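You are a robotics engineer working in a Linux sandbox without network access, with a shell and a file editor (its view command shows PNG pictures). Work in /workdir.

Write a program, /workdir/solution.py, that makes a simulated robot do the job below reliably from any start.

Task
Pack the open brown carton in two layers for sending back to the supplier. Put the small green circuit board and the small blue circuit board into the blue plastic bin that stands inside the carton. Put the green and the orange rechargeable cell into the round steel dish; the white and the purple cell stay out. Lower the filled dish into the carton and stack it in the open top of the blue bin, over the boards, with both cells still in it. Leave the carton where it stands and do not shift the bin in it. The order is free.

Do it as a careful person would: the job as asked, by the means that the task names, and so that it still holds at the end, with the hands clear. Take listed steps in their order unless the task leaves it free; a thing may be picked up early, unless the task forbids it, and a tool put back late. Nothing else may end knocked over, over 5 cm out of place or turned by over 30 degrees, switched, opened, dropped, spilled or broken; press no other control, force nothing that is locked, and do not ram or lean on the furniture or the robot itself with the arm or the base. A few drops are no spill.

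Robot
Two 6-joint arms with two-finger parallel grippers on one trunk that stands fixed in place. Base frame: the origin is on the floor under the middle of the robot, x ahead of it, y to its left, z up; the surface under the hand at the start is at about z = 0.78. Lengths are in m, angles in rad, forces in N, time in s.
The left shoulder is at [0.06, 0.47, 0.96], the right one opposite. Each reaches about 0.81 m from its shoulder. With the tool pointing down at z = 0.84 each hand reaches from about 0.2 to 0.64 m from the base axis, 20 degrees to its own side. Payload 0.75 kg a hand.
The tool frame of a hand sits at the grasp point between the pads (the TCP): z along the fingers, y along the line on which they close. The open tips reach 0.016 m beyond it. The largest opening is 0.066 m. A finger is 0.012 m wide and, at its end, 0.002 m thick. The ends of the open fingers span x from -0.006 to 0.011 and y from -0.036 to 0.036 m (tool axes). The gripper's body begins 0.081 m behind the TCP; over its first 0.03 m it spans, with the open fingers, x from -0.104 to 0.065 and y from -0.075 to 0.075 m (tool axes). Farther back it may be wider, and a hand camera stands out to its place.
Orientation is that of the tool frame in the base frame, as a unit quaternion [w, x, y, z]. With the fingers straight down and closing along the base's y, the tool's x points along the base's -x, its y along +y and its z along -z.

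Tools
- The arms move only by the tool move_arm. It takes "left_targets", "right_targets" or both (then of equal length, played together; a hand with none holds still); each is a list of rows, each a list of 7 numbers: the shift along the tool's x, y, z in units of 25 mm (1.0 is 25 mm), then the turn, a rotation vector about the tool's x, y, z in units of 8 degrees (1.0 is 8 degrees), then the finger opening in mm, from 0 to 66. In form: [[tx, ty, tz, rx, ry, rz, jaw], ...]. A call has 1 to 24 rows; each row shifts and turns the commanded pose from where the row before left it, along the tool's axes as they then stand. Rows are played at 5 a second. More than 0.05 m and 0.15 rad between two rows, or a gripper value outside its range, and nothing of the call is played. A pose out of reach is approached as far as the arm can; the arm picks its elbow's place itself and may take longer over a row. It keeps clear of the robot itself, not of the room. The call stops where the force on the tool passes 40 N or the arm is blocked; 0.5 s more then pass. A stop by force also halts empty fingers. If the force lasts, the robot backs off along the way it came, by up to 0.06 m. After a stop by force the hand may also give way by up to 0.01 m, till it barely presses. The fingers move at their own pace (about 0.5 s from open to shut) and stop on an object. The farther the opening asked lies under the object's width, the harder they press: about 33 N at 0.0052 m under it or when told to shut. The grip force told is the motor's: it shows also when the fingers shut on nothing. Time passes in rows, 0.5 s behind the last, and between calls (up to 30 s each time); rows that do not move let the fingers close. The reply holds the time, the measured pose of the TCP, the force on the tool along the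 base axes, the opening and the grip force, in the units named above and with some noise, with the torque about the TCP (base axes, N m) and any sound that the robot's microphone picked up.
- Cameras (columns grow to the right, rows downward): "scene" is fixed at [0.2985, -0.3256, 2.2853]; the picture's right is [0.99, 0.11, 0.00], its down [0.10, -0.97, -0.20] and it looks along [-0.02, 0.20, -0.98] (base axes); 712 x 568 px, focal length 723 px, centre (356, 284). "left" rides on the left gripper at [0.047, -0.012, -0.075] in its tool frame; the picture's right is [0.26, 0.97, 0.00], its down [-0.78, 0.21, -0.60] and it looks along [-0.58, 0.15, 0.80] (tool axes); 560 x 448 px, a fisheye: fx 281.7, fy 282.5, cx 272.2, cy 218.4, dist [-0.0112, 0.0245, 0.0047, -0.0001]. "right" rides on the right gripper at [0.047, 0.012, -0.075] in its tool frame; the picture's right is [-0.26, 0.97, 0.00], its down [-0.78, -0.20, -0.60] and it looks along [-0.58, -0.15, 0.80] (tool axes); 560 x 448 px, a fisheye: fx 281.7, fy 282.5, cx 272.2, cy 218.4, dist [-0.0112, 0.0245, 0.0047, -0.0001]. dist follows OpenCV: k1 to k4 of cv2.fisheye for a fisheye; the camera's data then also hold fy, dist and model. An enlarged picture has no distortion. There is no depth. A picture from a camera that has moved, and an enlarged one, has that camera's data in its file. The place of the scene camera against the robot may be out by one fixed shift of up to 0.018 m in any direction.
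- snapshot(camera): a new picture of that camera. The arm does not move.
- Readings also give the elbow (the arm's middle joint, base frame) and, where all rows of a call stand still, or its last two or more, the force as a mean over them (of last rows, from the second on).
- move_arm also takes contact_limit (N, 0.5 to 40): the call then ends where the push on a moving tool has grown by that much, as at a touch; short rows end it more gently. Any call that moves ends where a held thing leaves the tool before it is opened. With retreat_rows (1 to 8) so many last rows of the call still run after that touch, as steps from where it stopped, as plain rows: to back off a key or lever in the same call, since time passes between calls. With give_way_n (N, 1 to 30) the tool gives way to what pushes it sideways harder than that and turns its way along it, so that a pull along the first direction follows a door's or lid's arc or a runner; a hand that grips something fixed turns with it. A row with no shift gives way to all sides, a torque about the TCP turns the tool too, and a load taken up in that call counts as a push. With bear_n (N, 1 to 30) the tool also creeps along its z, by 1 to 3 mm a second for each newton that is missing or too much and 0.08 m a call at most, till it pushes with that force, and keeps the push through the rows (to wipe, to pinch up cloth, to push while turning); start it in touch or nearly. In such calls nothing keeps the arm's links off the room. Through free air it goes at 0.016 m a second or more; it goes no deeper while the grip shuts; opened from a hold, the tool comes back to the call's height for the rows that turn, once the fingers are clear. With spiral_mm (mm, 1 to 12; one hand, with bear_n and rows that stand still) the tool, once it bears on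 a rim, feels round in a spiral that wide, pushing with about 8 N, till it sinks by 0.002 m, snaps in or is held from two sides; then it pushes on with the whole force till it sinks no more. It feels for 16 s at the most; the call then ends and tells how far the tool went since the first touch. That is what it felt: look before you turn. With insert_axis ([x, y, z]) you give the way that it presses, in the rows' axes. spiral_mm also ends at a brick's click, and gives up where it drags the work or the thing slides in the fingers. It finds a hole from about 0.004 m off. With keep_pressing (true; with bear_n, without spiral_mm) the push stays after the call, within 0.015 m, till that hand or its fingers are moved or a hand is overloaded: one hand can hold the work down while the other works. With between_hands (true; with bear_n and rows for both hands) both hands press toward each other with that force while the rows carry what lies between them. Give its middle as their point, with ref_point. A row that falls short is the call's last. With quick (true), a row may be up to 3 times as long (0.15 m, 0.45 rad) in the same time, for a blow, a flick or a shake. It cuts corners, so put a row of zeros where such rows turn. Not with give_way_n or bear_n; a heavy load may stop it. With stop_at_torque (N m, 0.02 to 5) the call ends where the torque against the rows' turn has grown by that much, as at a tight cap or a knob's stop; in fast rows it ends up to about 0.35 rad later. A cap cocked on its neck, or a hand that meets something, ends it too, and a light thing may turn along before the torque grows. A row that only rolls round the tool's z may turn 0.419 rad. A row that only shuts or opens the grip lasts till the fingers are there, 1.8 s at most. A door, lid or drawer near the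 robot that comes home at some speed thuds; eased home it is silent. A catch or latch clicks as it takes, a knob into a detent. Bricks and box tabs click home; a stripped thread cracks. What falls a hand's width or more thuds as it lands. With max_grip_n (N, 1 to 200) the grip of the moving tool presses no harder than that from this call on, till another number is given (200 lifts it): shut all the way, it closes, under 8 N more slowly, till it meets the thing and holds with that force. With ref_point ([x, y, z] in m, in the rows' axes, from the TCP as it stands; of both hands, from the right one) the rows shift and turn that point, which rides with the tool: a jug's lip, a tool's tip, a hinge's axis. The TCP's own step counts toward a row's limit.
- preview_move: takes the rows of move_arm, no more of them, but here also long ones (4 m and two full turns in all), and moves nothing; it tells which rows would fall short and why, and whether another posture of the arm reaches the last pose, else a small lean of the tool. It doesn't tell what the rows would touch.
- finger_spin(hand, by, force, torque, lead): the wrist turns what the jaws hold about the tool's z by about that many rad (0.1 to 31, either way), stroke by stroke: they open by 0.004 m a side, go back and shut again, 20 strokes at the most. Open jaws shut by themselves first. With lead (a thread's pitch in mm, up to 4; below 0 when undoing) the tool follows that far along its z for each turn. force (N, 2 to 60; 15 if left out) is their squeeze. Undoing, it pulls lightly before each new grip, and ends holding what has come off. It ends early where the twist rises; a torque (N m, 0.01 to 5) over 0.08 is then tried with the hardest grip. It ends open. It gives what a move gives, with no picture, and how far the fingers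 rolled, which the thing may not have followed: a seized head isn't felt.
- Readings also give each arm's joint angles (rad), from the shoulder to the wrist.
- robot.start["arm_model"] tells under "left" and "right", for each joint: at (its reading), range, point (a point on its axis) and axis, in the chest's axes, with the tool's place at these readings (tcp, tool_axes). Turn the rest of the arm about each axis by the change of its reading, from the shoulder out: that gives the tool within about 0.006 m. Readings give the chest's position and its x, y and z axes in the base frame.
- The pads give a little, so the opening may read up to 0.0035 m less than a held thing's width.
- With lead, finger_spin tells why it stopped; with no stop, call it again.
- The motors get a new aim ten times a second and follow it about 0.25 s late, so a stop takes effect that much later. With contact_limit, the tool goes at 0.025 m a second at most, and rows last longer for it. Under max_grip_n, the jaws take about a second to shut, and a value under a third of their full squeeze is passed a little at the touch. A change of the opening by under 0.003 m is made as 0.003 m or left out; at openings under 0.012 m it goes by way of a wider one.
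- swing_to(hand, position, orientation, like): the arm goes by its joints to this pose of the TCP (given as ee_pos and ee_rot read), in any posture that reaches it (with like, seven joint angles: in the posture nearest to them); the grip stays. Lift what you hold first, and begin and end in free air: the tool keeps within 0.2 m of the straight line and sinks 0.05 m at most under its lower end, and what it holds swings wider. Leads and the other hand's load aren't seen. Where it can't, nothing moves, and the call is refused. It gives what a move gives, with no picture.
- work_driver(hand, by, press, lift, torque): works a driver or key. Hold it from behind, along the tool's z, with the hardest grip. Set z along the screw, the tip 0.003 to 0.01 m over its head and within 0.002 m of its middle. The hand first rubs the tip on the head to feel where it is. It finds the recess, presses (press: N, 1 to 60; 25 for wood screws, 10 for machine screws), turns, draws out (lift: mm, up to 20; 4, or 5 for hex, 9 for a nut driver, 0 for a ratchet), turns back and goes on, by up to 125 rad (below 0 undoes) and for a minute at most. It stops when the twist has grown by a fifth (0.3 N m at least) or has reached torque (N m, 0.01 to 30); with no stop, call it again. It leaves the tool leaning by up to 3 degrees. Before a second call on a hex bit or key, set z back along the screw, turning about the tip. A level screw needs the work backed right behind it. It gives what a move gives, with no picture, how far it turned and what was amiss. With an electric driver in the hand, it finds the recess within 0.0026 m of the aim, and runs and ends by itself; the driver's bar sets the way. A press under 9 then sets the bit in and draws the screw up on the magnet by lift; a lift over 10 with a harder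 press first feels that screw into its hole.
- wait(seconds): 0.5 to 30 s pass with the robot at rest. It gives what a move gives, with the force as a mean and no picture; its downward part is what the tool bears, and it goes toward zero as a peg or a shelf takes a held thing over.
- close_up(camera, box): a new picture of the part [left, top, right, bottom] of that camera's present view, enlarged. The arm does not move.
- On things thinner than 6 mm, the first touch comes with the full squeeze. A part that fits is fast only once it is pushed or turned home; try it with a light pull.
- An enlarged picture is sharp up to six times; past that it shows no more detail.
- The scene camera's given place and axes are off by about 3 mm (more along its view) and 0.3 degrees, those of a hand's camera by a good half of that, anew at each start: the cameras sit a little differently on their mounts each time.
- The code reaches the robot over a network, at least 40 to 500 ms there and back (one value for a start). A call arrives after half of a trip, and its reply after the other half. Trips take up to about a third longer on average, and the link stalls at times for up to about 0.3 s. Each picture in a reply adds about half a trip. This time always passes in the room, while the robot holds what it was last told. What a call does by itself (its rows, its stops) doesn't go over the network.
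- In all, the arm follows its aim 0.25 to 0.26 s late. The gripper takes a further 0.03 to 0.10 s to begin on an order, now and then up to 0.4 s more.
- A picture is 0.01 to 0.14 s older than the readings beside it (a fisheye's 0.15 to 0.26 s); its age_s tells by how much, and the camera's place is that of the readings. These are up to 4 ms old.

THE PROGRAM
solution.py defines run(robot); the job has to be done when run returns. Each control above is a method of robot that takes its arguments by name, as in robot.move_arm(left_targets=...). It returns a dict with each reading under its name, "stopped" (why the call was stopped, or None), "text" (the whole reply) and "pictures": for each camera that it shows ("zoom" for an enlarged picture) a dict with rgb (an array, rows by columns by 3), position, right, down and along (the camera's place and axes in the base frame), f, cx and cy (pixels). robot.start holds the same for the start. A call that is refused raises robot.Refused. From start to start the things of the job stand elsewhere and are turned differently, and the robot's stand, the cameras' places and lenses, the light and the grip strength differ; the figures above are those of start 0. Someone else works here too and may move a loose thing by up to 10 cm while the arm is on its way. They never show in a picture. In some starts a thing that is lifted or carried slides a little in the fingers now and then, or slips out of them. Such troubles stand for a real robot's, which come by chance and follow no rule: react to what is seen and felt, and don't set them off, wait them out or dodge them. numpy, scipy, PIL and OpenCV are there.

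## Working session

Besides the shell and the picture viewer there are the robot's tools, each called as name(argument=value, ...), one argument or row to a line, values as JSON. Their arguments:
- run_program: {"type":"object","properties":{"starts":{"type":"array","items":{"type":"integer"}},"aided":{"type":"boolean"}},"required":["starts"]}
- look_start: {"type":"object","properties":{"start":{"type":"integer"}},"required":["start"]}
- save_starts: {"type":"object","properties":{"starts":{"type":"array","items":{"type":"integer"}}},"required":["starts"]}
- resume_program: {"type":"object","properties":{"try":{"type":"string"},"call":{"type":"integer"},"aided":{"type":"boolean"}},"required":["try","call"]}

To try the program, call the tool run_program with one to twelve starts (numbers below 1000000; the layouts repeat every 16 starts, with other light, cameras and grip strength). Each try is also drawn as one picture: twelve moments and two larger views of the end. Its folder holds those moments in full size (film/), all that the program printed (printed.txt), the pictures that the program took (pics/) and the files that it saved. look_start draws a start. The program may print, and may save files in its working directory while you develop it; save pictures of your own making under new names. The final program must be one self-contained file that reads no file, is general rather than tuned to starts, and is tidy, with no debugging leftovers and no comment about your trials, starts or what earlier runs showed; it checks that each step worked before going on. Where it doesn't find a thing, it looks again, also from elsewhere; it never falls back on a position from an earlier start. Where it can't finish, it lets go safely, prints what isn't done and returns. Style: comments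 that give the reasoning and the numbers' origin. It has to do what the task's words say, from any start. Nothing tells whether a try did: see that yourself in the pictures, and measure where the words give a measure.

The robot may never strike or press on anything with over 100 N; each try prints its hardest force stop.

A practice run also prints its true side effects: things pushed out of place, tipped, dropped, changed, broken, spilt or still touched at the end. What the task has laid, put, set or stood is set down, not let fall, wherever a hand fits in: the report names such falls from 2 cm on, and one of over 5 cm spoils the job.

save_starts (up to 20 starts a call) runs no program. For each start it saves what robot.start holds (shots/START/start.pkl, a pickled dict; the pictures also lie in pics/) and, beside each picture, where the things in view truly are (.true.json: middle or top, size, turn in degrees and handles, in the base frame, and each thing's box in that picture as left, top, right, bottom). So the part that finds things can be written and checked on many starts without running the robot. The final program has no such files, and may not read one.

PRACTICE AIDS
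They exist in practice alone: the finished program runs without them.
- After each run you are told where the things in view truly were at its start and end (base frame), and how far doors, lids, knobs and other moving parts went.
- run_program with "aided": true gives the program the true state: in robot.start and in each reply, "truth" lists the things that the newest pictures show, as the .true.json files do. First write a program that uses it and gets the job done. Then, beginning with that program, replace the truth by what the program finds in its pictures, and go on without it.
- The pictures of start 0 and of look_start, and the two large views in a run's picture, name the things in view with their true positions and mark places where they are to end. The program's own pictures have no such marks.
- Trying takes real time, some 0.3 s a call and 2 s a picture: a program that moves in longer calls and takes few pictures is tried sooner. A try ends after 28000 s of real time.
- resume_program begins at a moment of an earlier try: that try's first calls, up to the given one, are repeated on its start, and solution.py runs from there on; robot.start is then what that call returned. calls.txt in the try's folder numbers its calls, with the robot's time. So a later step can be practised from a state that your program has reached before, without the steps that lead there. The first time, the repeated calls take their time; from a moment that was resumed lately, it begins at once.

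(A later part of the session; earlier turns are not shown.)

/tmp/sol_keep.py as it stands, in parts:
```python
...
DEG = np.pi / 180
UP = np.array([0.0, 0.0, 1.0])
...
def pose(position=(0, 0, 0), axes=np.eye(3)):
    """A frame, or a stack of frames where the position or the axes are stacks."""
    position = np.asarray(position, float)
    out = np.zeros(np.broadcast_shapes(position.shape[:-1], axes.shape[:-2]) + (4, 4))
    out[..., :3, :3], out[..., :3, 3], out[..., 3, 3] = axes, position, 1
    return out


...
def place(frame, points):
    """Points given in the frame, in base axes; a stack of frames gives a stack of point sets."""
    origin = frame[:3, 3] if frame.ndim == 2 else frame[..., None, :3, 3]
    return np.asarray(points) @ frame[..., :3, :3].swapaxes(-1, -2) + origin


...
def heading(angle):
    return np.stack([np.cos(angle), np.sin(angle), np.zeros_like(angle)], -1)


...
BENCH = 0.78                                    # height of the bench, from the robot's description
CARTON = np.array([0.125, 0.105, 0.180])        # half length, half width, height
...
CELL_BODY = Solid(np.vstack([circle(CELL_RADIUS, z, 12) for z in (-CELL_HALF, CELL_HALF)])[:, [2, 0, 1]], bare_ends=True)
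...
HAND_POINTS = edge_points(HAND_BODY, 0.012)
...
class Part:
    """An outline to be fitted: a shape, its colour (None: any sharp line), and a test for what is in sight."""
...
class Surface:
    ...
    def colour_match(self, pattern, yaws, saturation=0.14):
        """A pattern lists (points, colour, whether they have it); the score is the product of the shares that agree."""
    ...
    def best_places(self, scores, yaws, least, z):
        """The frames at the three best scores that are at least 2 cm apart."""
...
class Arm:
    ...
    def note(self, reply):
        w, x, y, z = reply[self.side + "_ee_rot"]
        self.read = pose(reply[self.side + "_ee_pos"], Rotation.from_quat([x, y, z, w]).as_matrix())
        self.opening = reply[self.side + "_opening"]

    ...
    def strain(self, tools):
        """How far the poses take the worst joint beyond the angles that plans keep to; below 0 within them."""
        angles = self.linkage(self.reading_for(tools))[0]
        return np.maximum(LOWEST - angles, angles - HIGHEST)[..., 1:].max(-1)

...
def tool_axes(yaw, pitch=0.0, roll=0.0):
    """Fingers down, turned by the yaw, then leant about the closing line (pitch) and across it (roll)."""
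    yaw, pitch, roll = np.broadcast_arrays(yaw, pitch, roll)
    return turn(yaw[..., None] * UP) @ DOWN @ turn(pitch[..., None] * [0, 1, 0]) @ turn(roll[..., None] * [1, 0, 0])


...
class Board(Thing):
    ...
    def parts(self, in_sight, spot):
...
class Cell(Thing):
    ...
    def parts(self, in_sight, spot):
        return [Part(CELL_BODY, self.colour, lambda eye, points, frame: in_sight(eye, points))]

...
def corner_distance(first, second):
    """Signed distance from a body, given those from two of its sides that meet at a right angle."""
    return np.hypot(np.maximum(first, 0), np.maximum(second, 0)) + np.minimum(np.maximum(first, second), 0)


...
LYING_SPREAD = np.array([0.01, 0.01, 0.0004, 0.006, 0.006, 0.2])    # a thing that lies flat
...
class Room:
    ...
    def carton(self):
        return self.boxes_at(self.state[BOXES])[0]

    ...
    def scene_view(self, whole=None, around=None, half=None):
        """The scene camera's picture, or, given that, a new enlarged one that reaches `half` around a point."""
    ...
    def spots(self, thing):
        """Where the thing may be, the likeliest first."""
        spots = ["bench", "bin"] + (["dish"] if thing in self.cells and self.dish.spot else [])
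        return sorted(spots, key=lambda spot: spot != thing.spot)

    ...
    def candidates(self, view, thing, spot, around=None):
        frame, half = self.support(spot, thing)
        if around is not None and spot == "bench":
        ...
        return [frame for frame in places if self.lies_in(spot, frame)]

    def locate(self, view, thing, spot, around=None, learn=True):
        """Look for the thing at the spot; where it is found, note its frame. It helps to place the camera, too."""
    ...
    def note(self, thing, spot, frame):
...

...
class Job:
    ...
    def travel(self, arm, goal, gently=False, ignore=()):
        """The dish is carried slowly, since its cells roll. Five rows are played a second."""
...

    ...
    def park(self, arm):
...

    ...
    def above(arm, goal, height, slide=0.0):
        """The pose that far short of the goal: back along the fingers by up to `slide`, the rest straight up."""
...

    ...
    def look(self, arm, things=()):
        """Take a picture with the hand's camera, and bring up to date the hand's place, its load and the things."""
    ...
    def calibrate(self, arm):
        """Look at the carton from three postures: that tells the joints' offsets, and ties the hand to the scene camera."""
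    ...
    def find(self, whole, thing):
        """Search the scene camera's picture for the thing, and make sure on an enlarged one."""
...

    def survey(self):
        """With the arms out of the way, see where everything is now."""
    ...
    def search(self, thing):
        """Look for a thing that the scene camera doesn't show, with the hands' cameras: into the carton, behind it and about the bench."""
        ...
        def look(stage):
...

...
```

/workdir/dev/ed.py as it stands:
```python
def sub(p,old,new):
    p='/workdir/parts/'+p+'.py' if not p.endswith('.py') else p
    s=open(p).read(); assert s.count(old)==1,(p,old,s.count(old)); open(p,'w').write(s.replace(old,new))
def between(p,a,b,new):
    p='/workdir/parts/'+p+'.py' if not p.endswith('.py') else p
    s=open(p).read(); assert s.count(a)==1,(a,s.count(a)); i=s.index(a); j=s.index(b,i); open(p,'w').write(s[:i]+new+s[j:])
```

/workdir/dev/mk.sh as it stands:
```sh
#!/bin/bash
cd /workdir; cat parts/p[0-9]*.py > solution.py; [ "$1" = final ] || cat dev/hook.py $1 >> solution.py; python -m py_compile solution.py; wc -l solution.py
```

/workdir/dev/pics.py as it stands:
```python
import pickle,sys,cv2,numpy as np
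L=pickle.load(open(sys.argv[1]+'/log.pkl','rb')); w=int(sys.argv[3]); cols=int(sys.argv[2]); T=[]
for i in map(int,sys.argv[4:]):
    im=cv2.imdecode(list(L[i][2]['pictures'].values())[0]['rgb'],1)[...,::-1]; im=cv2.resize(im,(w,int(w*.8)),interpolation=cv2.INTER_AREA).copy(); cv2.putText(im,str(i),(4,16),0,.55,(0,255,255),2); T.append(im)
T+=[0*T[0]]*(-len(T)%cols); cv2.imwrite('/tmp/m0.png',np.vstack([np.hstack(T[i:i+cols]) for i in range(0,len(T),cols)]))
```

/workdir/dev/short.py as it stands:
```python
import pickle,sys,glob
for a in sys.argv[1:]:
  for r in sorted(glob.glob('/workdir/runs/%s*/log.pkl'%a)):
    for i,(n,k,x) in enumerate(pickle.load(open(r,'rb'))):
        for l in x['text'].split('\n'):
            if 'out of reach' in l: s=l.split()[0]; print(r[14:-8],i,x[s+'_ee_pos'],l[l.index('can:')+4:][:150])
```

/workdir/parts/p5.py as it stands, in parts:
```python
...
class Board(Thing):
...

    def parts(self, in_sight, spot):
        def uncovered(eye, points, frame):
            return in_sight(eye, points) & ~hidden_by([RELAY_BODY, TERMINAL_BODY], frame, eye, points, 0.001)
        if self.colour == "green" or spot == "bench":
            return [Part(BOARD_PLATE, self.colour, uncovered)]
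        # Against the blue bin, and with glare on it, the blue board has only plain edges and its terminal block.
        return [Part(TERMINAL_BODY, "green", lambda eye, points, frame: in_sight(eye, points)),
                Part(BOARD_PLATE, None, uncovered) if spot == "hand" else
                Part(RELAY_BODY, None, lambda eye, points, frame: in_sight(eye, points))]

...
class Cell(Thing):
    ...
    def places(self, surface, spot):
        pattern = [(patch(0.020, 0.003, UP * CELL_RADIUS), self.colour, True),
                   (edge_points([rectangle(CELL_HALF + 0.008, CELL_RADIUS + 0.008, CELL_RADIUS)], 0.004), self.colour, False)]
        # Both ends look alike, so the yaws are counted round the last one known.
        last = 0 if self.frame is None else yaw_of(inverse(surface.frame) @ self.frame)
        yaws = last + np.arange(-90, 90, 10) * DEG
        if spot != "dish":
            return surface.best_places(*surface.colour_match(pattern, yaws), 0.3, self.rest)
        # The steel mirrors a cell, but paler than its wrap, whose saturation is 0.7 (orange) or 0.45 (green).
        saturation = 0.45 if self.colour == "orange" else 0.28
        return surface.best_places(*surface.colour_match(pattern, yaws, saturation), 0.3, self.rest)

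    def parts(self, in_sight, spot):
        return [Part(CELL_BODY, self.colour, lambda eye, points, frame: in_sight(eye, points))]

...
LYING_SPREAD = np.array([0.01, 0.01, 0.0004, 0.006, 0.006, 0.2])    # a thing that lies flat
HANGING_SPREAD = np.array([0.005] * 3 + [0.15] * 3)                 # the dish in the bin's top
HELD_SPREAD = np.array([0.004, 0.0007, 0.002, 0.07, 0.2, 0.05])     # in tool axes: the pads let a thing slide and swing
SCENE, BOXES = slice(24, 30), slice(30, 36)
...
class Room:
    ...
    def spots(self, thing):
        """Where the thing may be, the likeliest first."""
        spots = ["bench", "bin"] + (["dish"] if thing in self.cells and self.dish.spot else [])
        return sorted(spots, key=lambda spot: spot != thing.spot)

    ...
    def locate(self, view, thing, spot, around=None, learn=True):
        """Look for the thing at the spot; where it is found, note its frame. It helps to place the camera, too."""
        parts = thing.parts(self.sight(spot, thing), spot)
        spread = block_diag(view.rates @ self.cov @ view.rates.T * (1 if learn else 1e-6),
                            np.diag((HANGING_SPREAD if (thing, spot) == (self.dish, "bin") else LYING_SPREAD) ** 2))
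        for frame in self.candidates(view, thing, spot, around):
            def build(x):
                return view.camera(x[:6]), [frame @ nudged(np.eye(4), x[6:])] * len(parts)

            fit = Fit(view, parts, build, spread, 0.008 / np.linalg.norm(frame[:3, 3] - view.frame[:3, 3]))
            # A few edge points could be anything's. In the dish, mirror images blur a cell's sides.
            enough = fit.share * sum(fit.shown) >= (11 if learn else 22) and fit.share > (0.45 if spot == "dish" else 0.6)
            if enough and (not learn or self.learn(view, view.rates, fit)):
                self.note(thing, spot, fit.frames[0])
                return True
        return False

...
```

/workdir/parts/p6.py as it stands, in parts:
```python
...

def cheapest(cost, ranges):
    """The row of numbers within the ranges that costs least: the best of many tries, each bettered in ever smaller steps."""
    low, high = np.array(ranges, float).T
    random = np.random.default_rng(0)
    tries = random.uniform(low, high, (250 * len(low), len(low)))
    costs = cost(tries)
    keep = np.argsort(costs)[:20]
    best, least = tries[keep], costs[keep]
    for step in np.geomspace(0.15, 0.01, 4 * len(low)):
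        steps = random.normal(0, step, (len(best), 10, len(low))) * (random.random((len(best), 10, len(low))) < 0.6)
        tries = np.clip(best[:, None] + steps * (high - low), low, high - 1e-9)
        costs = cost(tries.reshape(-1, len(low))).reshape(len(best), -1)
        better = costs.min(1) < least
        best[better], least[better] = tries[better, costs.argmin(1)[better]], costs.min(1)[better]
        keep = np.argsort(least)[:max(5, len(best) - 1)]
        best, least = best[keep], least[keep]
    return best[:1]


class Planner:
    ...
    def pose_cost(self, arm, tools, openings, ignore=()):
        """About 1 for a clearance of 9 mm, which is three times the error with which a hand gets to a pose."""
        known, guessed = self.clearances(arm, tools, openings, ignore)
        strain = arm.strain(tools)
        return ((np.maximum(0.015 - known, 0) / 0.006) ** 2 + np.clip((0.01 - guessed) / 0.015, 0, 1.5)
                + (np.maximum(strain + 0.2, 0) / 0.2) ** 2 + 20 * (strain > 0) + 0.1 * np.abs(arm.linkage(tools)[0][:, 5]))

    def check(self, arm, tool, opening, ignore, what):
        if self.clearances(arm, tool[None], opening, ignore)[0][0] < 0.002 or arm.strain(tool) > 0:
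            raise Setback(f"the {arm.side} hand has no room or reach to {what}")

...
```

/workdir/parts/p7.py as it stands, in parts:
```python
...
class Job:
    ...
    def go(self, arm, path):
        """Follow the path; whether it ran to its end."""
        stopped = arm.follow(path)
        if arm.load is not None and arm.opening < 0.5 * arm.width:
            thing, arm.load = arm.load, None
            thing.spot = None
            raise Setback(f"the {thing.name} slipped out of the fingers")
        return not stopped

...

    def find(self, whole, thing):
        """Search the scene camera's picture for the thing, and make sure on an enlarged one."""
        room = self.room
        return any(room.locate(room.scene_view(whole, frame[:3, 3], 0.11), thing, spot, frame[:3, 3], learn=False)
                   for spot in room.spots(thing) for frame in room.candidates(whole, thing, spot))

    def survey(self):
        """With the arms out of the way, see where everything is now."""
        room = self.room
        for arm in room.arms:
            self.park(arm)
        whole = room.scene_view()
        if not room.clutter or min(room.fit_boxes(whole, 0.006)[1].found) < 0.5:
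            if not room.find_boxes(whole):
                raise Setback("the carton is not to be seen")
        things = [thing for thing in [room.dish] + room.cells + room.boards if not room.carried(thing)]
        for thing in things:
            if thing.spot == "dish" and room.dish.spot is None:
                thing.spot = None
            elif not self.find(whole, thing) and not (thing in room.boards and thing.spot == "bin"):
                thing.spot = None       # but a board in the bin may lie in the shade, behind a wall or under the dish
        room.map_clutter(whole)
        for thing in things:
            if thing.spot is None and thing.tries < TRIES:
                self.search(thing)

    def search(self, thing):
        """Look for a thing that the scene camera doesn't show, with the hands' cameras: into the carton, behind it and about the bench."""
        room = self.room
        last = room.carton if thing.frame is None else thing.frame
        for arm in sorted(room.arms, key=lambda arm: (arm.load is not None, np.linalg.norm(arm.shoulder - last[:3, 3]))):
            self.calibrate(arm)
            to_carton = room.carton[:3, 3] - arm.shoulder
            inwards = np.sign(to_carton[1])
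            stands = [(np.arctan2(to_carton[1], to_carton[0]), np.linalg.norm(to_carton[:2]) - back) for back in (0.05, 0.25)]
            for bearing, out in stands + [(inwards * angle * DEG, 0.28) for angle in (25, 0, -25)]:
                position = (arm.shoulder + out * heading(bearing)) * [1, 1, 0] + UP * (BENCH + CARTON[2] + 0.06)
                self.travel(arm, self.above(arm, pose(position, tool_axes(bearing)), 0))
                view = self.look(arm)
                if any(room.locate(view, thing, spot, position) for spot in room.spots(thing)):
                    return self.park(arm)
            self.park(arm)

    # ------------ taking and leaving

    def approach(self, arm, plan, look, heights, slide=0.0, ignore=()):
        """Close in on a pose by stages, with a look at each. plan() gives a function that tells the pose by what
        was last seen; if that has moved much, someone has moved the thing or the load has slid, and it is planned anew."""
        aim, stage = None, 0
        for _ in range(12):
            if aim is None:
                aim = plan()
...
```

```bash
cd /workdir; python - <<'E'
exec(open('dev/ed.py').read())
between('p5','''        if spot != "dish":
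            return surface.best_places''','    def parts(self, in_sight, spot):\n        return [Part(CELL_BODY','''        # The steel mirrors a cell, but paler than its wrap, whose saturation is 0.7 (orange) or 0.45 (green).
        vivid = [0.45 if self.colour == "orange" else 0.28] * (spot == "dish")
        return [frame for saturation in vivid + [0.14]
                for frame in surface.best_places(*surface.colour_match(pattern, yaws, saturation), 0.3, self.rest)]

''')
sub('p5','''        spots = ["bench", "bin"] + (["dish"] if thing in self.cells and self.dish.spot else [])
''','''        spots = ["bench"] if thing.goal == "dish" and self.dish.spot in (None, "hand") else ["bench", thing.goal]
''')
sub('p5','''        spread = block_diag(view.rates @ self.cov @ view.rates.T * (1 if learn else 1e-6),
                            np.diag((HANGING_SPREAD if (thing, spot) == (self.dish, "bin") else LYING_SPREAD) ** 2))
''','''        own = LYING_SPREAD if thing is not self.dish else STANDING_SPREAD if spot == "bench" else HANGING_SPREAD
        spread = block_diag(view.rates @ self.cov @ view.rates.T * (1 if learn else 1e-6), np.diag(own ** 2))
''')
sub('p5','''HANGING_SPREAD = np.array([0.005] * 3 + [0.15] * 3)                 # the dish in the bin's top
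''','''STANDING_SPREAD = np.r_[LYING_SPREAD[:5], 1e-4]                     # the dish is round, so its yaw is held
HANGING_SPREAD = np.array([0.005] * 3 + [0.15, 0.15, 1e-4])         # the dish in the bin's top
''')
sub('p5','''            # A few edge points could be anything's. In the dish, mirror images blur a cell's sides.
            enough = fit.share * sum(fit.shown) >= (11 if learn else 22) and fit.share > (0.45 if spot == "dish" else 0.6)
''','''            # A few edge points could be anything's. On the white bench a coloured thing shows nearly all its
            # outline; steel, the bin's shade and the mirror images in the dish hide some of it.
            least = 0.5 if spot == "dish" else 0.75 if spot == "bench" and thing.colour else 0.6
            enough = fit.share * sum(fit.shown) >= (11 if learn else 22) and fit.share > least
''')
between('p7','    def find(self','    def survey(','''    def find(self, whole, thing):
        """Search the scene camera's picture for the thing, and make sure on an enlarged one. The dish is always
        enlarged, since its glare can wash out the cells in the whole picture."""
        room = self.room
        return any(room.locate(room.scene_view(whole, frame[:3, 3], 0.11), thing, spot, frame[:3, 3], learn=False)
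                   for spot in room.spots(thing)
                   for frame in ([room.dish.frame] if spot == "dish" else room.candidates(whole, thing, spot)))

''')
between('p7','    def search(self','    # ------------ taking and leaving','''    def search(self, thing):
        """Look for a thing that the scene camera doesn't show with the hands' cameras:
        where it was last, in the carton and about the bench."""
        room = self.room
        last = (room.carton if thing.frame is None else thing.frame)[:3, 3]
        for arm in sorted(room.arms, key=lambda arm: (arm.load is not None, np.linalg.norm(arm.shoulder - last))):
            self.calibrate(arm)
            around = [arm.shoulder + 0.28 * heading(-np.sign(arm.shoulder[1]) * angle * DEG) for angle in (50, 25, 0, -25)]
            for point in [last, room.carton[:3, 3]] + around:
                way = (point - arm.shoulder) * [1, 1, 0]
                bearing, out = np.arctan2(way[1], way[0]), np.clip(np.linalg.norm(way) - 0.04, 0.26, 0.52)
                position = (arm.shoulder + out * heading(bearing)) * [1, 1, 0] + UP * (BENCH + CARTON[2] + 0.06)
                self.travel(arm, self.above(arm, pose(position, tool_axes(bearing)), 0))
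                view = self.look(arm, [room.dish] if thing.goal == "dish" and room.dish.spot in ("bench", "bin") else [])
                if any(room.locate(view, thing, spot, position) for spot in room.spots(thing)):
                    return self.park(arm)
            self.park(arm)

''')
sub('p7','''        if arm.load is not None and arm.opening < 0.5 * arm.width:
            thing, arm.load = arm.load, None
            thing.spot = None
''','''        if arm.load is not None and (arm.opening < 0.5 * arm.width or "left the tool" in (stopped or "")):
            thing, arm.load = arm.load, None
            self.room.note(thing, None, arm.tool @ arm.held)
''')
sub('p6','''        strain = arm.strain(tools)
        return ((np.maximum(0.015 - known, 0) / 0.006) ** 2 + np.clip((0.01 - guessed) / 0.015, 0, 1.5)
''','''        strain = arm.strain(tools)
        body, tcp = place(tools, HAND_POINTS), tools[:, :3, 3]
        stand = np.minimum(corner_distance(body[..., 0] - STAND_BODY[0], body[..., 2] - STAND_BODY[1]).min(-1),
                           corner_distance(tcp[:, 0] - STAND_TCP[0], tcp[:, 2] - STAND_TCP[1]))
        return ((np.maximum(0.015 - known, 0) / 0.006) ** 2 + np.clip((0.01 - guessed) / 0.015, 0, 1.5)
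                + np.clip((0.012 - stand) / 0.005, 0, 8)
''')
sub('p6','''def cheapest(''','''# The arm keeps clear of the robot's stand by itself, and then falls short. By preview_move, it does
# so where the hand's body, or the TCP, is both behind this x and below this z.
STAND_BODY, STAND_TCP = (0.16, 0.905), (0.205, 0.85)


def cheapest(''')
E
cat dev/t2.py | head -40; dev/mk.sh
```

```text
exec(open('/workdir/dev/t1.py').read().split("if __name__")[0])
def fr(f): return '%s yaw %.0f lean %.0f'%(f[:3,3]*1000,yaw_of(f[:3,:3]@DOWN)/DEG,np.arccos(min(1,abs(f[2,2])))/DEG)
def setup(st):
    S=pickle.load(open(f'/workdir/shots/{st}/start.pkl','rb')); T={}
    for c in ('scene','left','right'): true_frames(json.load(open(f'/workdir/shots/{st}/pics/000_{c}.true.json'))['things'],T)
    job=Job(Fake(S)); room=job.room; b=T['bin']; room.state[30:]=[b[0,3],b[1,3]+.001,DEG,b[0,3],b[1,3],4*DEG]
    for t in room.things: t.spot,t.frame='bench',T[t.name]
    room.clutter=[(0.01,np.ones((5,5)))]
    return job
def play(job,verbose=True):
    room=job.room; P=job.planner
    for t in room.things:
        arm=room.arms[t not in room.boards]; arm.read=job.park_pose(arm); t0=time.time()
        def way(goal,ig=()):
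            p=P.way(arm,goal,0.01,ig); arm.read=p[-1]; return '%.0f@%.0f'%(P.clearances(arm,p,arm.jaw,ig)[0].min()*1000,p[:,2,3].max()*1000)
        try:
            grip,arm.jaw=P.grasp(arm,t); g=t.frame@grip; out=[t.name,fr(g),'op %.0f c %.0f s %.2f'%(arm.jaw*1000,P.clearances(arm,g[None],arm.jaw,[t])[0][0]*1000,arm.strain(g))]
            out+=[way(job.above(arm,g,.09,t.slide)),way(job.above(arm,g,.03,t.slide),[t])]
            arm.load,arm.held,arm.width=t,inverse(grip),{'b':.025,'c':.05 if arm.jaw>.06 else .014,'d':.003}[t.name.split()[-1][0]]; t.spot='hand'; arm.jaw=arm.width
            sup=room.support(t.goal,t)[0]; rest=P.rest(arm,t.goal,arm.width+.011); g=sup@rest@grip
            out+=['|',fr(g),'c %.0f s %.2f'%(P.clearances(arm,g[None],arm.width+.011)[0][0]*1000,arm.strain(g)),'rest',rest[:3,3]*1000,'%.0f'%(np.arccos(rest[2,2])/DEG)]
            top=0.08 if t.goal=='dish' else .985-sup[2,3]
            out+=[way(job.above(arm,g,top)),way(job.above(arm,g,.025))]
            room.note(t,t.goal,sup@flat_pose(*rest[:2,3],t.rest,yaw_of(rest))); arm.load=None
        except Setback as e: out=['FAIL',t.name,e]; arm.load=None
        if verbose or out[0]=='FAIL': print('  ',*out,'%.1fs'%(time.time()-t0))
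if __name__=='__main__':
    for st in map(int,sys.argv[1:]): print(st); play(setup(st))
1573 solution.py
```

run_program(
  starts=[1,7,8,9,11,15],
  aided=true,
)

```text
start 1: the program ran to its end; ended at 376 s after 215 calls; force stops 0; side effects: none; picture: runs/017_start1/film.png
truly, at the start (base frame, m): green relay board middle [0.287, 0.187, 0.791], turned 34.0 degrees; repair bin middle [0.34, -0.001, 0.846], turned -86.0 degrees; burnt blue relay board middle [0.407, 0.324, 0.791], turned -127.0 degrees; green rechargeable cell middle [0.413, -0.321, 0.787], turned -180.0 degrees; screw dish top [0.276, -0.261, 0.794], turned -111.0 degrees; orange rechargeable cell middle [0.385, -0.396, 0.787], turned 130.0 degrees; steel parts dish middle [0.276, -0.261, 0.801], turned -111.0 degrees; open carton middle [0.34, 0.0, 0.87], turned -3.0 degrees; power transistor middle [0.506, 0.02, 0.782], turned -90.0 degrees; large blue capacitor middle [0.53, 0.17, 0.822], turned -90.0 degrees; yellow capacitor discharger middle [0.541, 0.085, 0.788], turned -90.0 degrees; power transistor middle [0.536, 0.02, 0.782], turned -90.0 degrees; fresh carbon filter cassette middle [0.55, -0.07, 0.787], turned -90.0 degrees; power transistor middle [0.566, 0.02, 0.782], turned -90.0 degrees; white rechargeable cell middle [0.58, -0.29, 0.787], turned -90.0 degrees; purple rechargeable cell middle [0.58, -0.33, 0.787], turned -90.0 degrees
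truly, at the end (base frame, m): green relay board middle [0.297, -0.017, 0.799], turned -88.0 degrees; repair bin middle [0.34, -0.001, 0.846], turned -86.0 degrees; burnt blue relay board middle [0.384, 0.016, 0.799], turned 95.0 degrees; green rechargeable cell middle [0.356, 0.031, 0.891], turned 68.0 degrees; screw dish top [0.341, -0.002, 0.884], turned -176.0 degrees; orange rechargeable cell middle [0.359, 0.045, 0.89], turned -112.0 degrees; steel parts dish middle [0.34, -0.002, 0.891], turned -176.0 degrees; red probe lead middle [0.337, 0.684, 0.787]; black probe lead middle [0.36, 0.711, 0.79]; flux brush middle [0.495, -0.453, 0.784], turned -90.0 degrees; soldering iron stand middle [0.575, 0.49, 0.808], turned -90.0 degrees
truly, parts that move: multimeter dial turns from 0 (shut) to 120 (open) degrees: 0 at the start, 0 to 0 on the way, 0 at the end; test fan rotor turns from 0 (shut) to 360 (open) degrees: 0 at the start, 0 to 0 on the way, 0 at the end; multimeter light button slides from 0 (shut) to 2 (open) mm: -0 at the start, -0 to -0 on the way, -0 at the end; preheater dial turns from 0 (shut) to 140 (open) degrees: 0 at the start, 0 to 0 on the way, 0 at the end

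start 7: the program ran to its end; ended at 295 s after 226 calls; force stops 0; side effects: none; picture: runs/017_start7/film.png
truly, at the start (base frame, m): green relay board middle [0.291, 0.317, 0.791], turned -152.0 degrees; repair bin middle [0.34, 0.049, 0.846], turned -86.0 degrees; burnt blue relay board middle [0.428, 0.307, 0.791], turned 2.0 degrees; green rechargeable cell middle [0.443, -0.242, 0.787], turned 97.0 degrees; screw dish top [0.295, -0.283, 0.794], turned 55.0 degrees; orange rechargeable cell middle [0.334, -0.141, 0.787], turned 57.0 degrees; steel parts dish middle [0.295, -0.283, 0.801], turned 55.0 degrees; open carton middle [0.34, 0.05, 0.87], turned -3.0 degrees; large blue capacitor middle [0.53, 0.22, 0.822], turned -90.0 degrees; yellow capacitor discharger middle [0.541, 0.135, 0.788], turned -90.0 degrees; power transistor middle [0.507, 0.07, 0.782], turned -90.0 degrees; power transistor middle [0.537, 0.07, 0.782], turned -90.0 degrees; power transistor middle [0.567, 0.07, 0.782], turned -90.0 degrees; fresh carbon filter cassette middle [0.55, -0.02, 0.787], turned -90.0 degrees; test fan rotor middle [0.65, 0.155, 0.793], turned to 0.0 degrees (shut 0.0, open 360.0)
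truly, at the end (base frame, m): green relay board middle [0.387, 0.065, 0.799], turned 95.0 degrees; repair bin middle [0.34, 0.05, 0.846], turned -86.0 degrees; burnt blue relay board middle [0.291, 0.039, 0.799], turned -92.0 degrees; green rechargeable cell middle [0.356, 0.099, 0.891], turned 79.0 degrees; screw dish top [0.346, 0.049, 0.886], turned 1.0 degrees; orange rechargeable cell middle [0.353, 0.082, 0.892], turned -111.0 degrees; steel parts dish middle [0.347, 0.049, 0.893], turned 1.0 degrees; red probe lead middle [0.337, 0.734, 0.787]; black probe lead middle [0.36, 0.761, 0.79]; flux brush middle [0.495, -0.403, 0.784], turned -90.0 degrees; soldering iron stand middle [0.575, 0.54, 0.808], turned -90.0 degrees; soldering iron middle [0.586, 0.54, 0.823], turned -90.0 degrees
truly, parts that move: test fan rotor turns from 0 (shut) to 360 (open) degrees: 0 at the start, 0 to 0 on the way, 0 at the end; preheater dial turns from 0 (shut) to 140 (open) degrees: 0 at the start, 0 to 0 on the way, 0 at the end

start 8: the program ran to its end; ended at 361 s after 220 calls; force stops 1, the hardest at 49 N; side effects: none; picture: runs/017_start8/film.png
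truly, at the start (base frame, m): green relay board middle [0.364, 0.327, 0.791], turned 123.0 degrees; repair bin middle [0.34, -0.001, 0.846], turned -86.0 degrees; burnt blue relay board middle [0.409, 0.183, 0.791], turned -15.0 degrees; green rechargeable cell middle [0.45, -0.225, 0.787], turned -73.0 degrees; screw dish top [0.285, -0.306, 0.794], turned 95.0 degrees; orange rechargeable cell middle [0.388, -0.165, 0.787], turned 109.0 degrees; steel parts dish middle [0.285, -0.306, 0.801], turned 95.0 degrees; open carton middle [0.34, 0.0, 0.87], turned -3.0 degrees; large blue capacitor middle [0.53, 0.17, 0.822], turned -90.0 degrees; yellow capacitor discharger middle [0.541, 0.085, 0.788], turned -90.0 degrees; power transistor middle [0.506, 0.02, 0.782], turned -90.0 degrees; power transistor middle [0.536, 0.02, 0.782], turned -90.0 degrees; fresh carbon filter cassette middle [0.55, -0.07, 0.787], turned -90.0 degrees; power transistor middle [0.566, 0.02, 0.782], turned -90.0 degrees
truly, at the end (base frame, m): green relay board middle [0.382, 0.014, 0.799], turned 94.0 degrees; repair bin middle [0.34, -0.001, 0.846], turned -86.0 degrees; burnt blue relay board middle [0.296, -0.015, 0.799], turned -88.0 degrees; green rechargeable cell middle [0.357, 0.032, 0.895], turned -107.0 degrees; screw dish top [0.343, -0.003, 0.889], turned 39.0 degrees; orange rechargeable cell middle [0.356, 0.047, 0.894], turned -106.0 degrees; steel parts dish middle [0.344, -0.002, 0.896], turned 39.0 degrees; red probe lead middle [0.337, 0.684, 0.787]; black probe lead middle [0.36, 0.711, 0.79]; flux brush middle [0.495, -0.453, 0.784], turned -90.0 degrees; soldering iron stand middle [0.575, 0.49, 0.808], turned -90.0 degrees; red test probe middle [0.569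, 0.695, 0.785], turned -90.0 degrees; soldering iron middle [0.586, 0.49, 0.823], turned -90.0 degrees
truly, parts that move: multimeter dial turns from 0 (shut) to 120 (open) degrees: 0 at the start, 0 to 0 on the way, 0 at the end; test fan rotor turns from 0 (shut) to 360 (open) degrees: 0 at the start, 0 to 0 on the way, 0 at the end; multimeter light button slides from 0 (shut) to 2 (open) mm: -0 at the start, -0 to -0 on the way, -0 at the end; preheater dial turns from 0 (shut) to 140 (open) degrees: 0 at the start, 0 to 0 on the way, 0 at the end

start 9: the program ran to its end; ended at 354 s after 213 calls; force stops 0; side effects: none; picture: runs/017_start9/film.png
truly, at the start (base frame, m): green relay board middle [0.238, 0.39, 0.791], turned 12.0 degrees; repair bin middle [0.34, 0.049, 0.846], turned -86.0 degrees; burnt blue relay board middle [0.393, 0.351, 0.791], turned -74.0 degrees; green rechargeable cell middle [0.407, -0.152, 0.787], turned 20.0 degrees; screw dish top [0.291, -0.303, 0.794], turned -180.0 degrees; orange rechargeable cell middle [0.331, -0.179, 0.787], turned -141.0 degrees; steel parts dish middle [0.291, -0.303, 0.801], turned -180.0 degrees; open carton middle [0.34, 0.05, 0.87], turned -3.0 degrees; large blue capacitor middle [0.53, 0.22, 0.822], turned -90.0 degrees; power transistor middle [0.506, 0.07, 0.782], turned -90.0 degrees; yellow capacitor discharger middle [0.541, 0.135, 0.788], turned -90.0 degrees; power transistor middle [0.536, 0.07, 0.782], turned -90.0 degrees; fresh carbon filter cassette middle [0.55, -0.02, 0.787], turned -90.0 degrees; power transistor middle [0.566, 0.07, 0.782], turned -90.0 degrees
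truly, at the end (base frame, m): green relay board middle [0.289, 0.035, 0.799], turned -87.0 degrees; repair bin middle [0.34, 0.049, 0.846], turned -86.0 degrees; burnt blue relay board middle [0.388, 0.063, 0.799], turned 94.0 degrees; green rechargeable cell middle [0.322, 0.003, 0.898], turned 67.0 degrees; screw dish top [0.344, 0.048, 0.889], turned 123.0 degrees; orange rechargeable cell middle [0.331, 0.014, 0.898], turned 67.0 degrees; steel parts dish middle [0.344, 0.048, 0.896], turned 123.0 degrees; red probe lead middle [0.337, 0.734, 0.787]; black probe lead middle [0.36, 0.761, 0.79]; flux brush middle [0.495, -0.403, 0.784], turned -90.0 degrees; soldering iron stand middle [0.575, 0.54, 0.808], turned -90.0 degrees; soldering iron middle [0.586, 0.54, 0.823], turned -90.0 degrees
truly, parts that move: test fan rotor turns from 0 (shut) to 360 (open) degrees: 0 at the start, 0 to 0 on the way, 0 at the end; preheater dial turns from 0 (shut) to 140 (open) degrees: 0 at the start, 0 to 0 on the way, 0 at the end

start 11: the program ran to its end; ended at 414 s after 261 calls; force stops 0; side effects: none; picture: runs/017_start11/film.png
truly, at the start (base frame, m): green relay board middle [0.327, 0.302, 0.791], turned -136.0 degrees; repair bin middle [0.34, -0.001, 0.846], turned -86.0 degrees; burnt blue relay board middle [0.451, 0.304, 0.791], turned 82.0 degrees; green rechargeable cell middle [0.395, -0.174, 0.787], turned 177.0 degrees; screw dish top [0.266, -0.252, 0.794], turned 15.0 degrees; orange rechargeable cell middle [0.458, -0.305, 0.787], turned 68.0 degrees; steel parts dish middle [0.266, -0.252, 0.801], turned 15.0 degrees; open carton middle [0.34, 0.0, 0.87], turned -3.0 degrees; large blue capacitor middle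 [0.53, 0.17, 0.822], turned -90.0 degrees; power transistor middle [0.507, 0.02, 0.782], turned -90.0 degrees; yellow capacitor discharger middle [0.541, 0.085, 0.788], turned -90.0 degrees; fresh carbon filter cassette middle [0.55, -0.07, 0.787], turned -90.0 degrees; power transistor middle [0.537, 0.02, 0.782], turned -90.0 degrees; white rechargeable cell middle [0.58, -0.29, 0.787], turned -90.0 degrees; power transistor middle [0.567, 0.02, 0.782], turned -90.0 degrees; purple rechargeable cell middle [0.58, -0.33, 0.787], turned -90.0 degrees
truly, at the end (base frame, m): green relay board middle [0.385, 0.012, 0.799], turned 95.0 degrees; repair bin middle [0.34, -0.002, 0.846], turned -86.0 degrees; burnt blue relay board middle [0.299, 0.004, 0.799], turned 94.0 degrees; green rechargeable cell middle [0.385, 0.032, 0.89], turned -132.0 degrees; screw dish top [0.347, -0.002, 0.885], turned -74.0 degrees; orange rechargeable cell middle [0.372, 0.024, 0.891], turned -134.0 degrees; steel parts dish middle [0.347, -0.002, 0.892], turned -74.0 degrees; red probe lead middle [0.337, 0.684, 0.787]; black probe lead middle [0.36, 0.711, 0.79]; flux brush middle [0.495, -0.453, 0.784], turned -90.0 degrees; soldering iron stand middle [0.575, 0.49, 0.808], turned -90.0 degrees; multimeter dial middle [0.443, 0.86, 0.812], turned to 0.0 degrees (shut 0.0, open 120.0); soldering iron middle [0.586, 0.49, 0.823], turned -90.0 degrees; long-nose pliers middle [0.324, 0.891, 0.786], turned -90.0 degrees
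truly, parts that move: multimeter dial turns from 0 (shut) to 120 (open) degrees: 0 at the start, 0 to 0 on the way, 0 at the end; test fan rotor turns from 0 (shut) to 360 (open) degrees: 0 at the start, 0 to 0 on the way, 0 at the end; multimeter light button slides from 0 (shut) to 2 (open) mm: -0 at the start, -0 to -0 on the way, -0 at the end; power supply switch slides from 0 (shut) to 12 (open) mm: -0 at the start, -0 to -0 on the way, -0 at the end; soldering temperature dial turns from 0 (shut) to 180 (open) degrees: 0 at the start, 0 to 0 on the way, 0 at the end; voltage dial turns from 0 (shut) to 180 (open) degrees: 0 at the start, 0 to 0 on the way, 0 at the end; preheater dial turns from 0 (shut) to 140 (open) degrees: 0 at the start, 0 to 0 on the way, 0 at the end
Setback: the blue board does not get down to its place

start 15: the program ran to its end; ended at 340 s after 246 calls; force stops 0; side effects: none; picture: runs/017_start15/film.png
truly, at the start (base frame, m): green relay board middle [0.271, 0.331, 0.791], turned -5.0 degrees; repair bin middle [0.34, 0.099, 0.846], turned -86.0 degrees; burnt blue relay board middle [0.428, 0.42, 0.791], turned 86.0 degrees; green rechargeable cell middle [0.414, -0.052, 0.787], turned 161.0 degrees; screw dish top [0.261, -0.175, 0.794], turned 7.0 degrees; orange rechargeable cell middle [0.393, -0.178, 0.787], turned 37.0 degrees; steel parts dish middle [0.261, -0.175, 0.801], turned 7.0 degrees; open carton middle [0.34, 0.1, 0.87], turned -3.0 degrees; large blue capacitor middle [0.53, 0.27, 0.822], turned -90.0 degrees; power transistor middle [0.506, 0.12, 0.782], turned -90.0 degrees; yellow capacitor discharger middle [0.541, 0.185, 0.788], turned -90.0 degrees; power transistor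 middle [0.536, 0.12, 0.782], turned -90.0 degrees; fresh carbon filter cassette middle [0.55, 0.03, 0.787], turned -90.0 degrees; power transistor middle [0.566, 0.12, 0.782], turned -90.0 degrees; white rechargeable cell middle [0.58, -0.19, 0.787], turned -90.0 degrees
truly, at the end (base frame, m): green relay board middle [0.389, 0.114, 0.799], turned 94.0 degrees; repair bin middle [0.34, 0.099, 0.846], turned -86.0 degrees; burnt blue relay board middle [0.303, 0.109, 0.799], turned 94.0 degrees; green rechargeable cell middle [0.357, 0.132, 0.895], turned -110.0 degrees; screw dish top [0.343, 0.097, 0.89], turned -60.0 degrees; orange rechargeable cell middle [0.36, 0.146, 0.894], turned 71.0 degrees; steel parts dish middle [0.343, 0.098, 0.897], turned -60.0 degrees; red probe lead middle [0.337, 0.784, 0.787]; black probe lead middle [0.36, 0.811, 0.79]; flux brush middle [0.495, -0.353, 0.784], turned -90.0 degrees; soldering iron stand middle [0.575, 0.59, 0.808], turned -90.0 degrees; soldering iron middle [0.586, 0.59, 0.823], turned -90.0 degrees
truly, parts that move: test fan rotor turns from 0 (shut) to 360 (open) degrees: 0 at the start, 0 to 0 on the way, 0 at the end; power supply switch slides from 0 (shut) to 12 (open) mm: -0 at the start, -0 to -0 on the way, -0 at the end; soldering temperature dial turns from 0 (shut) to 180 (open) degrees: 0 at the start, 0 to 0 on the way, 0 at the end; charger spring contact slides from 0 (shut) to 4 (open) mm: -0 at the start, -0 to -0 on the way, -0 at the end
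Setback: the green board is not where it was
Setback: the green board is not seen in the bin
```

```bash
cd /workdir; grep -h -B7 -A5 "STOPPED" runs/017_start8/log.txt | grep -v boxes| cut -c1-200; echo; grep -h -B22 -A22 "PRINT" runs/017_start11/log.txt | grep -v "boxes\|cell\|dish"| cut -c1-200; echo; grep -h -B6 -A1 "PRINT" runs/017_start15/log.txt | grep -v boxes| cut -c1-200; for r in runs/017*; do grep "locate dish bin" $r/log.txt | tail -1 | cut -c1-170; done; python dev/short.py 017
```

```text
229.0 #133 creep [1.7 0.8 0.8]
229.0 #134 look right [ 295.5 -299.   836.5] yaw -141 tilt 3.3 open 12.5 off [-0.7 -0.3 -0.7  3.5 -0.8  1.9] []
229.0 #134   load True ['28:0.54', '29:0.66', '29:0.66', '29:0.66', '28:0.54', '28:0.64', '28:0.64'] held [ 6.1 -1.5  8.2] [ 292.2 -303.9  828.1] yaw 39 tilt 2.1 true [ 288. -306.  824.] yaw -52.0 til
229.0 #134   locate dish bench True ['132:0.86'] [ 294.1 -303.3  780. ] yaw 0 tilt 0.1 true [ 285. -306.  801.] yaw 95.0 tilt 0 z [0.78, 0.822]
231.4 #135 creep [2.2]
233.1 #136 creep [3.9]
234.4 #137 STOPPED stopped in row 2 (right hand): the force on the tool passed its limit at 49 N (the readings are from after the stop); the commanded pose is now the me
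234.4 #137 lowered [1.  0.8 3.6] [-1.7, -1.0, 2.1]
236.3 #138 jaw 0.0235 0.0238
240.2 #141 look right [ 296.5 -298.7  899.4] yaw -140 tilt 5.2 open 23.8 off [-0.7 -0.3 -0.7  3.5 -0.8  1.9] False
240.2 #141   locate dish bench True ['127:0.79'] [ 293.6 -303.5  780. ] yaw -0 tilt 0.0 true [ 285. -306.  801.] yaw 95.0 tilt 0 z [0.78, 0.822]

153.5 #96 look left [ 302.7   31.4 1041.6] yaw -175 tilt 8.4 open 24.7 off [-0.8  0.1 -0.3  4.7  2.5  0.1] []
153.5 #96   load True ['73:0.37', '80:0.33', '65:0.38', '81:0.49', '66:0.38', '89:0.26', '63:0.76'] held [ -4.7 -22.4  30.3] [ 312.1   13.4 1009.5] yaw 96 tilt 8.1 true [ 316.    5. 1022.] yaw 95.0 ti
153.5 #96   locate green board bin False ['17:0.00']  true [385.  13. 799.] yaw 95.0 tilt 0 z [0.788, 0.81]
153.5 #96 plan set the blue board down [309.3 -28.4 834.3] yaw 0 tilt 20.9 open 36 clear [ 4.5 76.5] strain -0.39
163.5 #99 look left [ 311.4  -28.1 1022.2] yaw 0 tilt 20.9 open 24.7 off [-0.8  0.2 -0.3  4.6  2.5  0.1] []
163.5 #99   load True ['65:0.69', '65:0.69', '67:0.90'] held [ -6.1 -22.3  28. ] [297.7 -14.7 991.4] yaw -86 tilt 20.4 true [ 304.  -18. 1001.] yaw -86.0 tilt 21 z [0.972, 1.03]
163.5 #99   locate green board bin False ['16:0.00']  true [385.  13. 799.] yaw 95.0 tilt 0 z [0.788, 0.81]
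172.7 #104 creep [3.8 0.5 0.3 1.5 1.9]
172.7 #105 look left [305.1 -28.6 921.7] yaw 3 tilt 15.3 open 24.7 off [-0.7  0.1 -0.2  4.6  2.5  0.1] []
172.7 #105   load True ['65:0.92'] held [ -6.9 -22.6  28.1] [295.2 -14.5 889.2] yaw -86 tilt 14.6 true [300. -17. 899.] yaw -86.0 tilt 15 z [0.875, 0.923]
172.7 #105   locate green board bin False ['25:0.00', '31:0.06', '33:0.03']  true [385.  13. 799.] yaw 95.0 tilt 0 z [0.788, 0.81]
179.7 #109 creep [2.  0.6 0.9 5.6]
179.7 #110 look left [305.7 -29.5 864.7] yaw 3 tilt 16.2 open 24.7 off [-0.7  0.1 -0.3  4.6  2.5  0.1] []
179.7 #110   load True ['66:0.89'] held [ -6.4 -22.3  27.9] [296.4 -16.2 832.2] yaw -86 tilt 15.8 true [301. -18. 843.] yaw -86.0 tilt 16 z [0.818, 0.867]
179.7 #110   locate green board bin True ['43:0.02', '30:0.87'] [381.7  18.8 788. ] yaw 95 tilt 0.0 true [385.  13. 799.] yaw 95.0 tilt 0 z [0.788, 0.81]
184.1 #113 ease
184.1 #113 creep [12.1 20.6]
184.1 #113 lowered [ 0.2 -2.9 30.2] [-9.4, 21.2, 15.6]
184.1 #113 PRINT Setback: the blue board does not get down to its place
194.7 #120   locate green board bin True ['88:1.00'] [382.5  18.8 788. ] yaw 95 tilt 0.0 true [385.  12. 799.] yaw 95.0 tilt 0 z [0.788, 0.81]
194.7 #120 plan set the blue board down [290.8  27.6 832.2] yaw -174 tilt 13.3 open 36 clear [ 3.7 76.5] strain -0.33
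206.1 #123 look left [ 294.6   27.8 1016.5] yaw -175 tilt 7.6 open 24.7 off [-0.7  0.1 -0.3  4.6  2.5  0.1] []
206.1 #123   load True ['67:0.67', '67:0.69', '67:0.69', '78:0.54', '61:0.51', '66:0.53', '64:0.47'] held [ -4.9 -23.5  26.4] [299.5   8.  987.3] yaw 94 tilt 9.9 true [305.   2. 994.] yaw 95.0 tilt 10
206.1 #123   locate green board bin False []  true [385.  12. 799.] yaw 95.0 tilt 0 z [0.788, 0.81]
215.4 #128 creep [2.2 1.5 1.9 7.8 6. ]
215.4 #129 look left [288.3  25.2 927.4] yaw -175 tilt 14.9 open 24.7 off [-0.7  0.2 -0.3  4.6  2.6  0.2] []
215.4 #129   load True ['66:0.79', '66:0.82'] held [ -4.5 -23.7  25.3] [294.4   9.2 896.8] yaw 95 tilt 11.0 true [300.   2. 903.] yaw 95.0 tilt 16 z [0.879, 0.927]
215.4 #129   locate green board bin False ['29:0.00']  true [385.  12. 799.] yaw 95.0 tilt 0 z [0.788, 0.81]
222.8 #133 creep [3.5 3.4 0.8 0.6]
222.8 #134 look left [288.8  25.7 855.9] yaw -175 tilt 16.7 open 24.7 off [-0.7  0.2 -0.3  4.6  2.5  0.2] []
222.8 #134   load True ['64:0.69', '65:0.54', '63:0.25', '76:0.57', '61:0.44', '68:0.49', '62:0.48'] held [ -5.8 -22.4  30.2] [295.4  13.4 820.5] yaw 94 tilt 17.1 true [300.   4. 832.] yaw 94.0 tilt 1
222.8 #134   locate green board bin False ['21:0.33', '20:0.20', '20:0.30']  true [385.  12. 799.] yaw 95.0 tilt 0 z [0.788, 0.81]
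226.2 #136 creep [1.4 0.5]
227.8 #137 creep [1.3]
227.8 #137 lowered [ 0.   0.2 -1.2] [-9.1, 18.1, 2.4]

 33.5 #24   locate green board bench True ['63:0.97'] [274.7 334.6 780. ] yaw -5 tilt 0.0 true [271. 331. 791.] yaw -5.0 tilt 0 z [0.78, 0.802]
 39.5 #28 creep [1.3 0.9 1.  0.8]
 39.5 #29 look left [297.9 347.5 838.2] yaw -95 tilt 0.0 open 42.9 off [-0.6 -0.  -0.1  2.7 -0.6 -2.4] [ 1.7  0.5 -0.3]
 39.5 #29   locate green board bench False ['59:0.49', '81:0.12', '59:0.12']  true [271. 331. 791.] yaw -5.0 tilt 0 z [0.78, 0.802]
 39.5 #29 PRINT Setback: the green board is not where it was
 42.9 #32   locate dish bench True ['324:0.93'] [ 265.3 -173.6  780. ] yaw -0 tilt 0.1 true [ 261. -175.  801.] yaw 7.0 tilt 0 z [0.78, 0.822]
--
 96.0 #65 creep [1.5]
 96.0 #65 lowered [-0.9 -0.9 -0.6] [1.4, -2.4, 4.8]
 97.5 #66 jaw 0.0359 0.0357
101.2 #69 look left [376.8 131.3 952.6] yaw 4 tilt 13.2 open 35.7 off [-0.8  0.1 -0.2  2.8 -0.7 -2.6] []
101.2 #69   locate green board bin False ['51:0.18', '45:0.29', '45:0.16']  true [389. 114. 799.] yaw 94.0 tilt 0 z [0.788, 0.81]
101.2 #69 PRINT Setback: the green board is not seen in the bin
107.8 #73   locate dish bench True ['324:0.92'] [ 265.3 -174.4  780. ] yaw -0 tilt 0.1 true [ 261. -175.  801.] yaw 7.0 tilt 0 z [0.78, 0.822]
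363.8 #204   locate dish bin True ['326:0.97'] [341.8  -3.7 874.5] yaw 4 tilt 1.9 true [340.  -2. 891.] yaw -176.0 tilt 2 z [0.868, 0.915]
405.8 #251   locate dish bin True ['328:0.96'] [339.8   1.8 875.3] yaw 4 tilt 2.5 true [347.  -2. 892.] yaw -74.0 tilt 2 z [0.868, 0.916]
334.9 #236   locate dish bin True ['326:0.99'] [341.5  94.2 878.8] yaw 4 tilt 3.5 true [343.  98. 897.] yaw -60.0 tilt 4 z [0.87, 0.924]
288.4 #212   locate dish bin True ['310:0.94'] [345.8  48.7 876.6] yaw 4 tilt 3.4 true [347.  49. 893.] yaw 1.0 tilt 3 z [0.867, 0.92]
348.6 #206   locate dish bin True ['330:0.98'] [347.8   0.8 879.9] yaw 4 tilt 2.7 true [344.  -2. 896.] yaw 39.0 tilt 3 z [0.871, 0.922]
345.2 #203   locate dish bin True ['328:0.98'] [345.4  46.7 879.4] yaw 4 tilt 2.0 true [344.  48. 896.] yaw 123.0 tilt 2 z [0.872, 0.921]
```

```bash
cd /workdir; grep -h " load \|plan set the blue\|plan take the blue" runs/017_start11/log.txt | sed -n 6,18p | sed "s/\[[^]]*'\([0-9]*:[0-9.]*\)'\]/\1/" | cut -c1-200; python dev/pics.py runs/017_start11 3 520 96 110 123; cp /tmp/m0.png /tmp/m1.png;  python dev/pics.py runs/017_start15 3 520 24 29 69; python -c "
import cv2,numpy as np
cv2.imwrite('/tmp/m0.png',np.vstack([cv2.imread('/tmp/m1.png'),cv2.imread('/tmp/m0.png')]))"
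```

```text
121.9 #77   load True 66:0.94 held [ -7.4 -22.3  29.1] [449.1 309.7 810.4] yaw 83 tilt 0.7 true [454. 303. 821.] yaw 83.0 tilt 0 z [0.81, 0.832]
121.9 #77 plan set the blue board down [292.   30.4 834.2] yaw -174 tilt 13.3 open 36 clear [ 5.6 79. ] strain -0.34
129.9 #80   load True 62:0.47 held [ -5.9 -23.2  25.9] [295.5  10.5 995. ] yaw 94 tilt 6.9 true [ 301.    4. 1003.] yaw 94.0 tilt 8 z [0.985, 1.021]
140.3 #87   load True 64:0.45 held [ -7.4 -22.3  29.1] [298.6  16.1 887.1] yaw 95 tilt 14.6 true [303.   8. 897.] yaw 94.0 tilt 15 z [0.873, 0.921]
147.4 #92   load True 61:0.41 held [  2.4 -23.   28.2] [287.2  14.  826.4] yaw 92 tilt 12.3 true [302.   8. 836.] yaw 94.0 tilt 14 z [0.812, 0.859]
149.6 #94   load True 65:0.35 held [ 11.5 -22.3  32.2] [288.9  11.9 825.2] yaw 91 tilt 21.1 true [313.   6. 837.] yaw 96.0 tilt 14 z [0.814, 0.86]
149.6 #94 plan set the blue board down [304.5  31.4 840.5] yaw -175 tilt 13.6 open 36 clear [ 6.5 78.5] strain -0.34
153.5 #96   load True 63:0.76 held [ -4.7 -22.4  30.3] [ 312.1   13.4 1009.5] yaw 96 tilt 8.1 true [ 316.    5. 1022.] yaw 95.0 tilt 8 z [1.004, 1.041]
153.5 #96 plan set the blue board down [309.3 -28.4 834.3] yaw 0 tilt 20.9 open 36 clear [ 4.5 76.5] strain -0.39
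163.5 #99   load True 67:0.90 held [ -6.1 -22.3  28. ] [297.7 -14.7 991.4] yaw -86 tilt 20.4 true [ 304.  -18. 1001.] yaw -86.0 tilt 21 z [0.972, 1.03]
172.7 #105   load True 65:0.92 held [ -6.9 -22.6  28.1] [295.2 -14.5 889.2] yaw -86 tilt 14.6 true [300. -17. 899.] yaw -86.0 tilt 15 z [0.875, 0.923]
179.7 #110   load True 66:0.89 held [ -6.4 -22.3  27.9] [296.4 -16.2 832.2] yaw -86 tilt 15.8 true [301. -18. 843.] yaw -86.0 tilt 16 z [0.818, 0.867]
194.7 #120 plan set the blue board down [290.8  27.6 832.2] yaw -174 tilt 13.3 open 36 clear [ 3.7 76.5] strain -0.33
```

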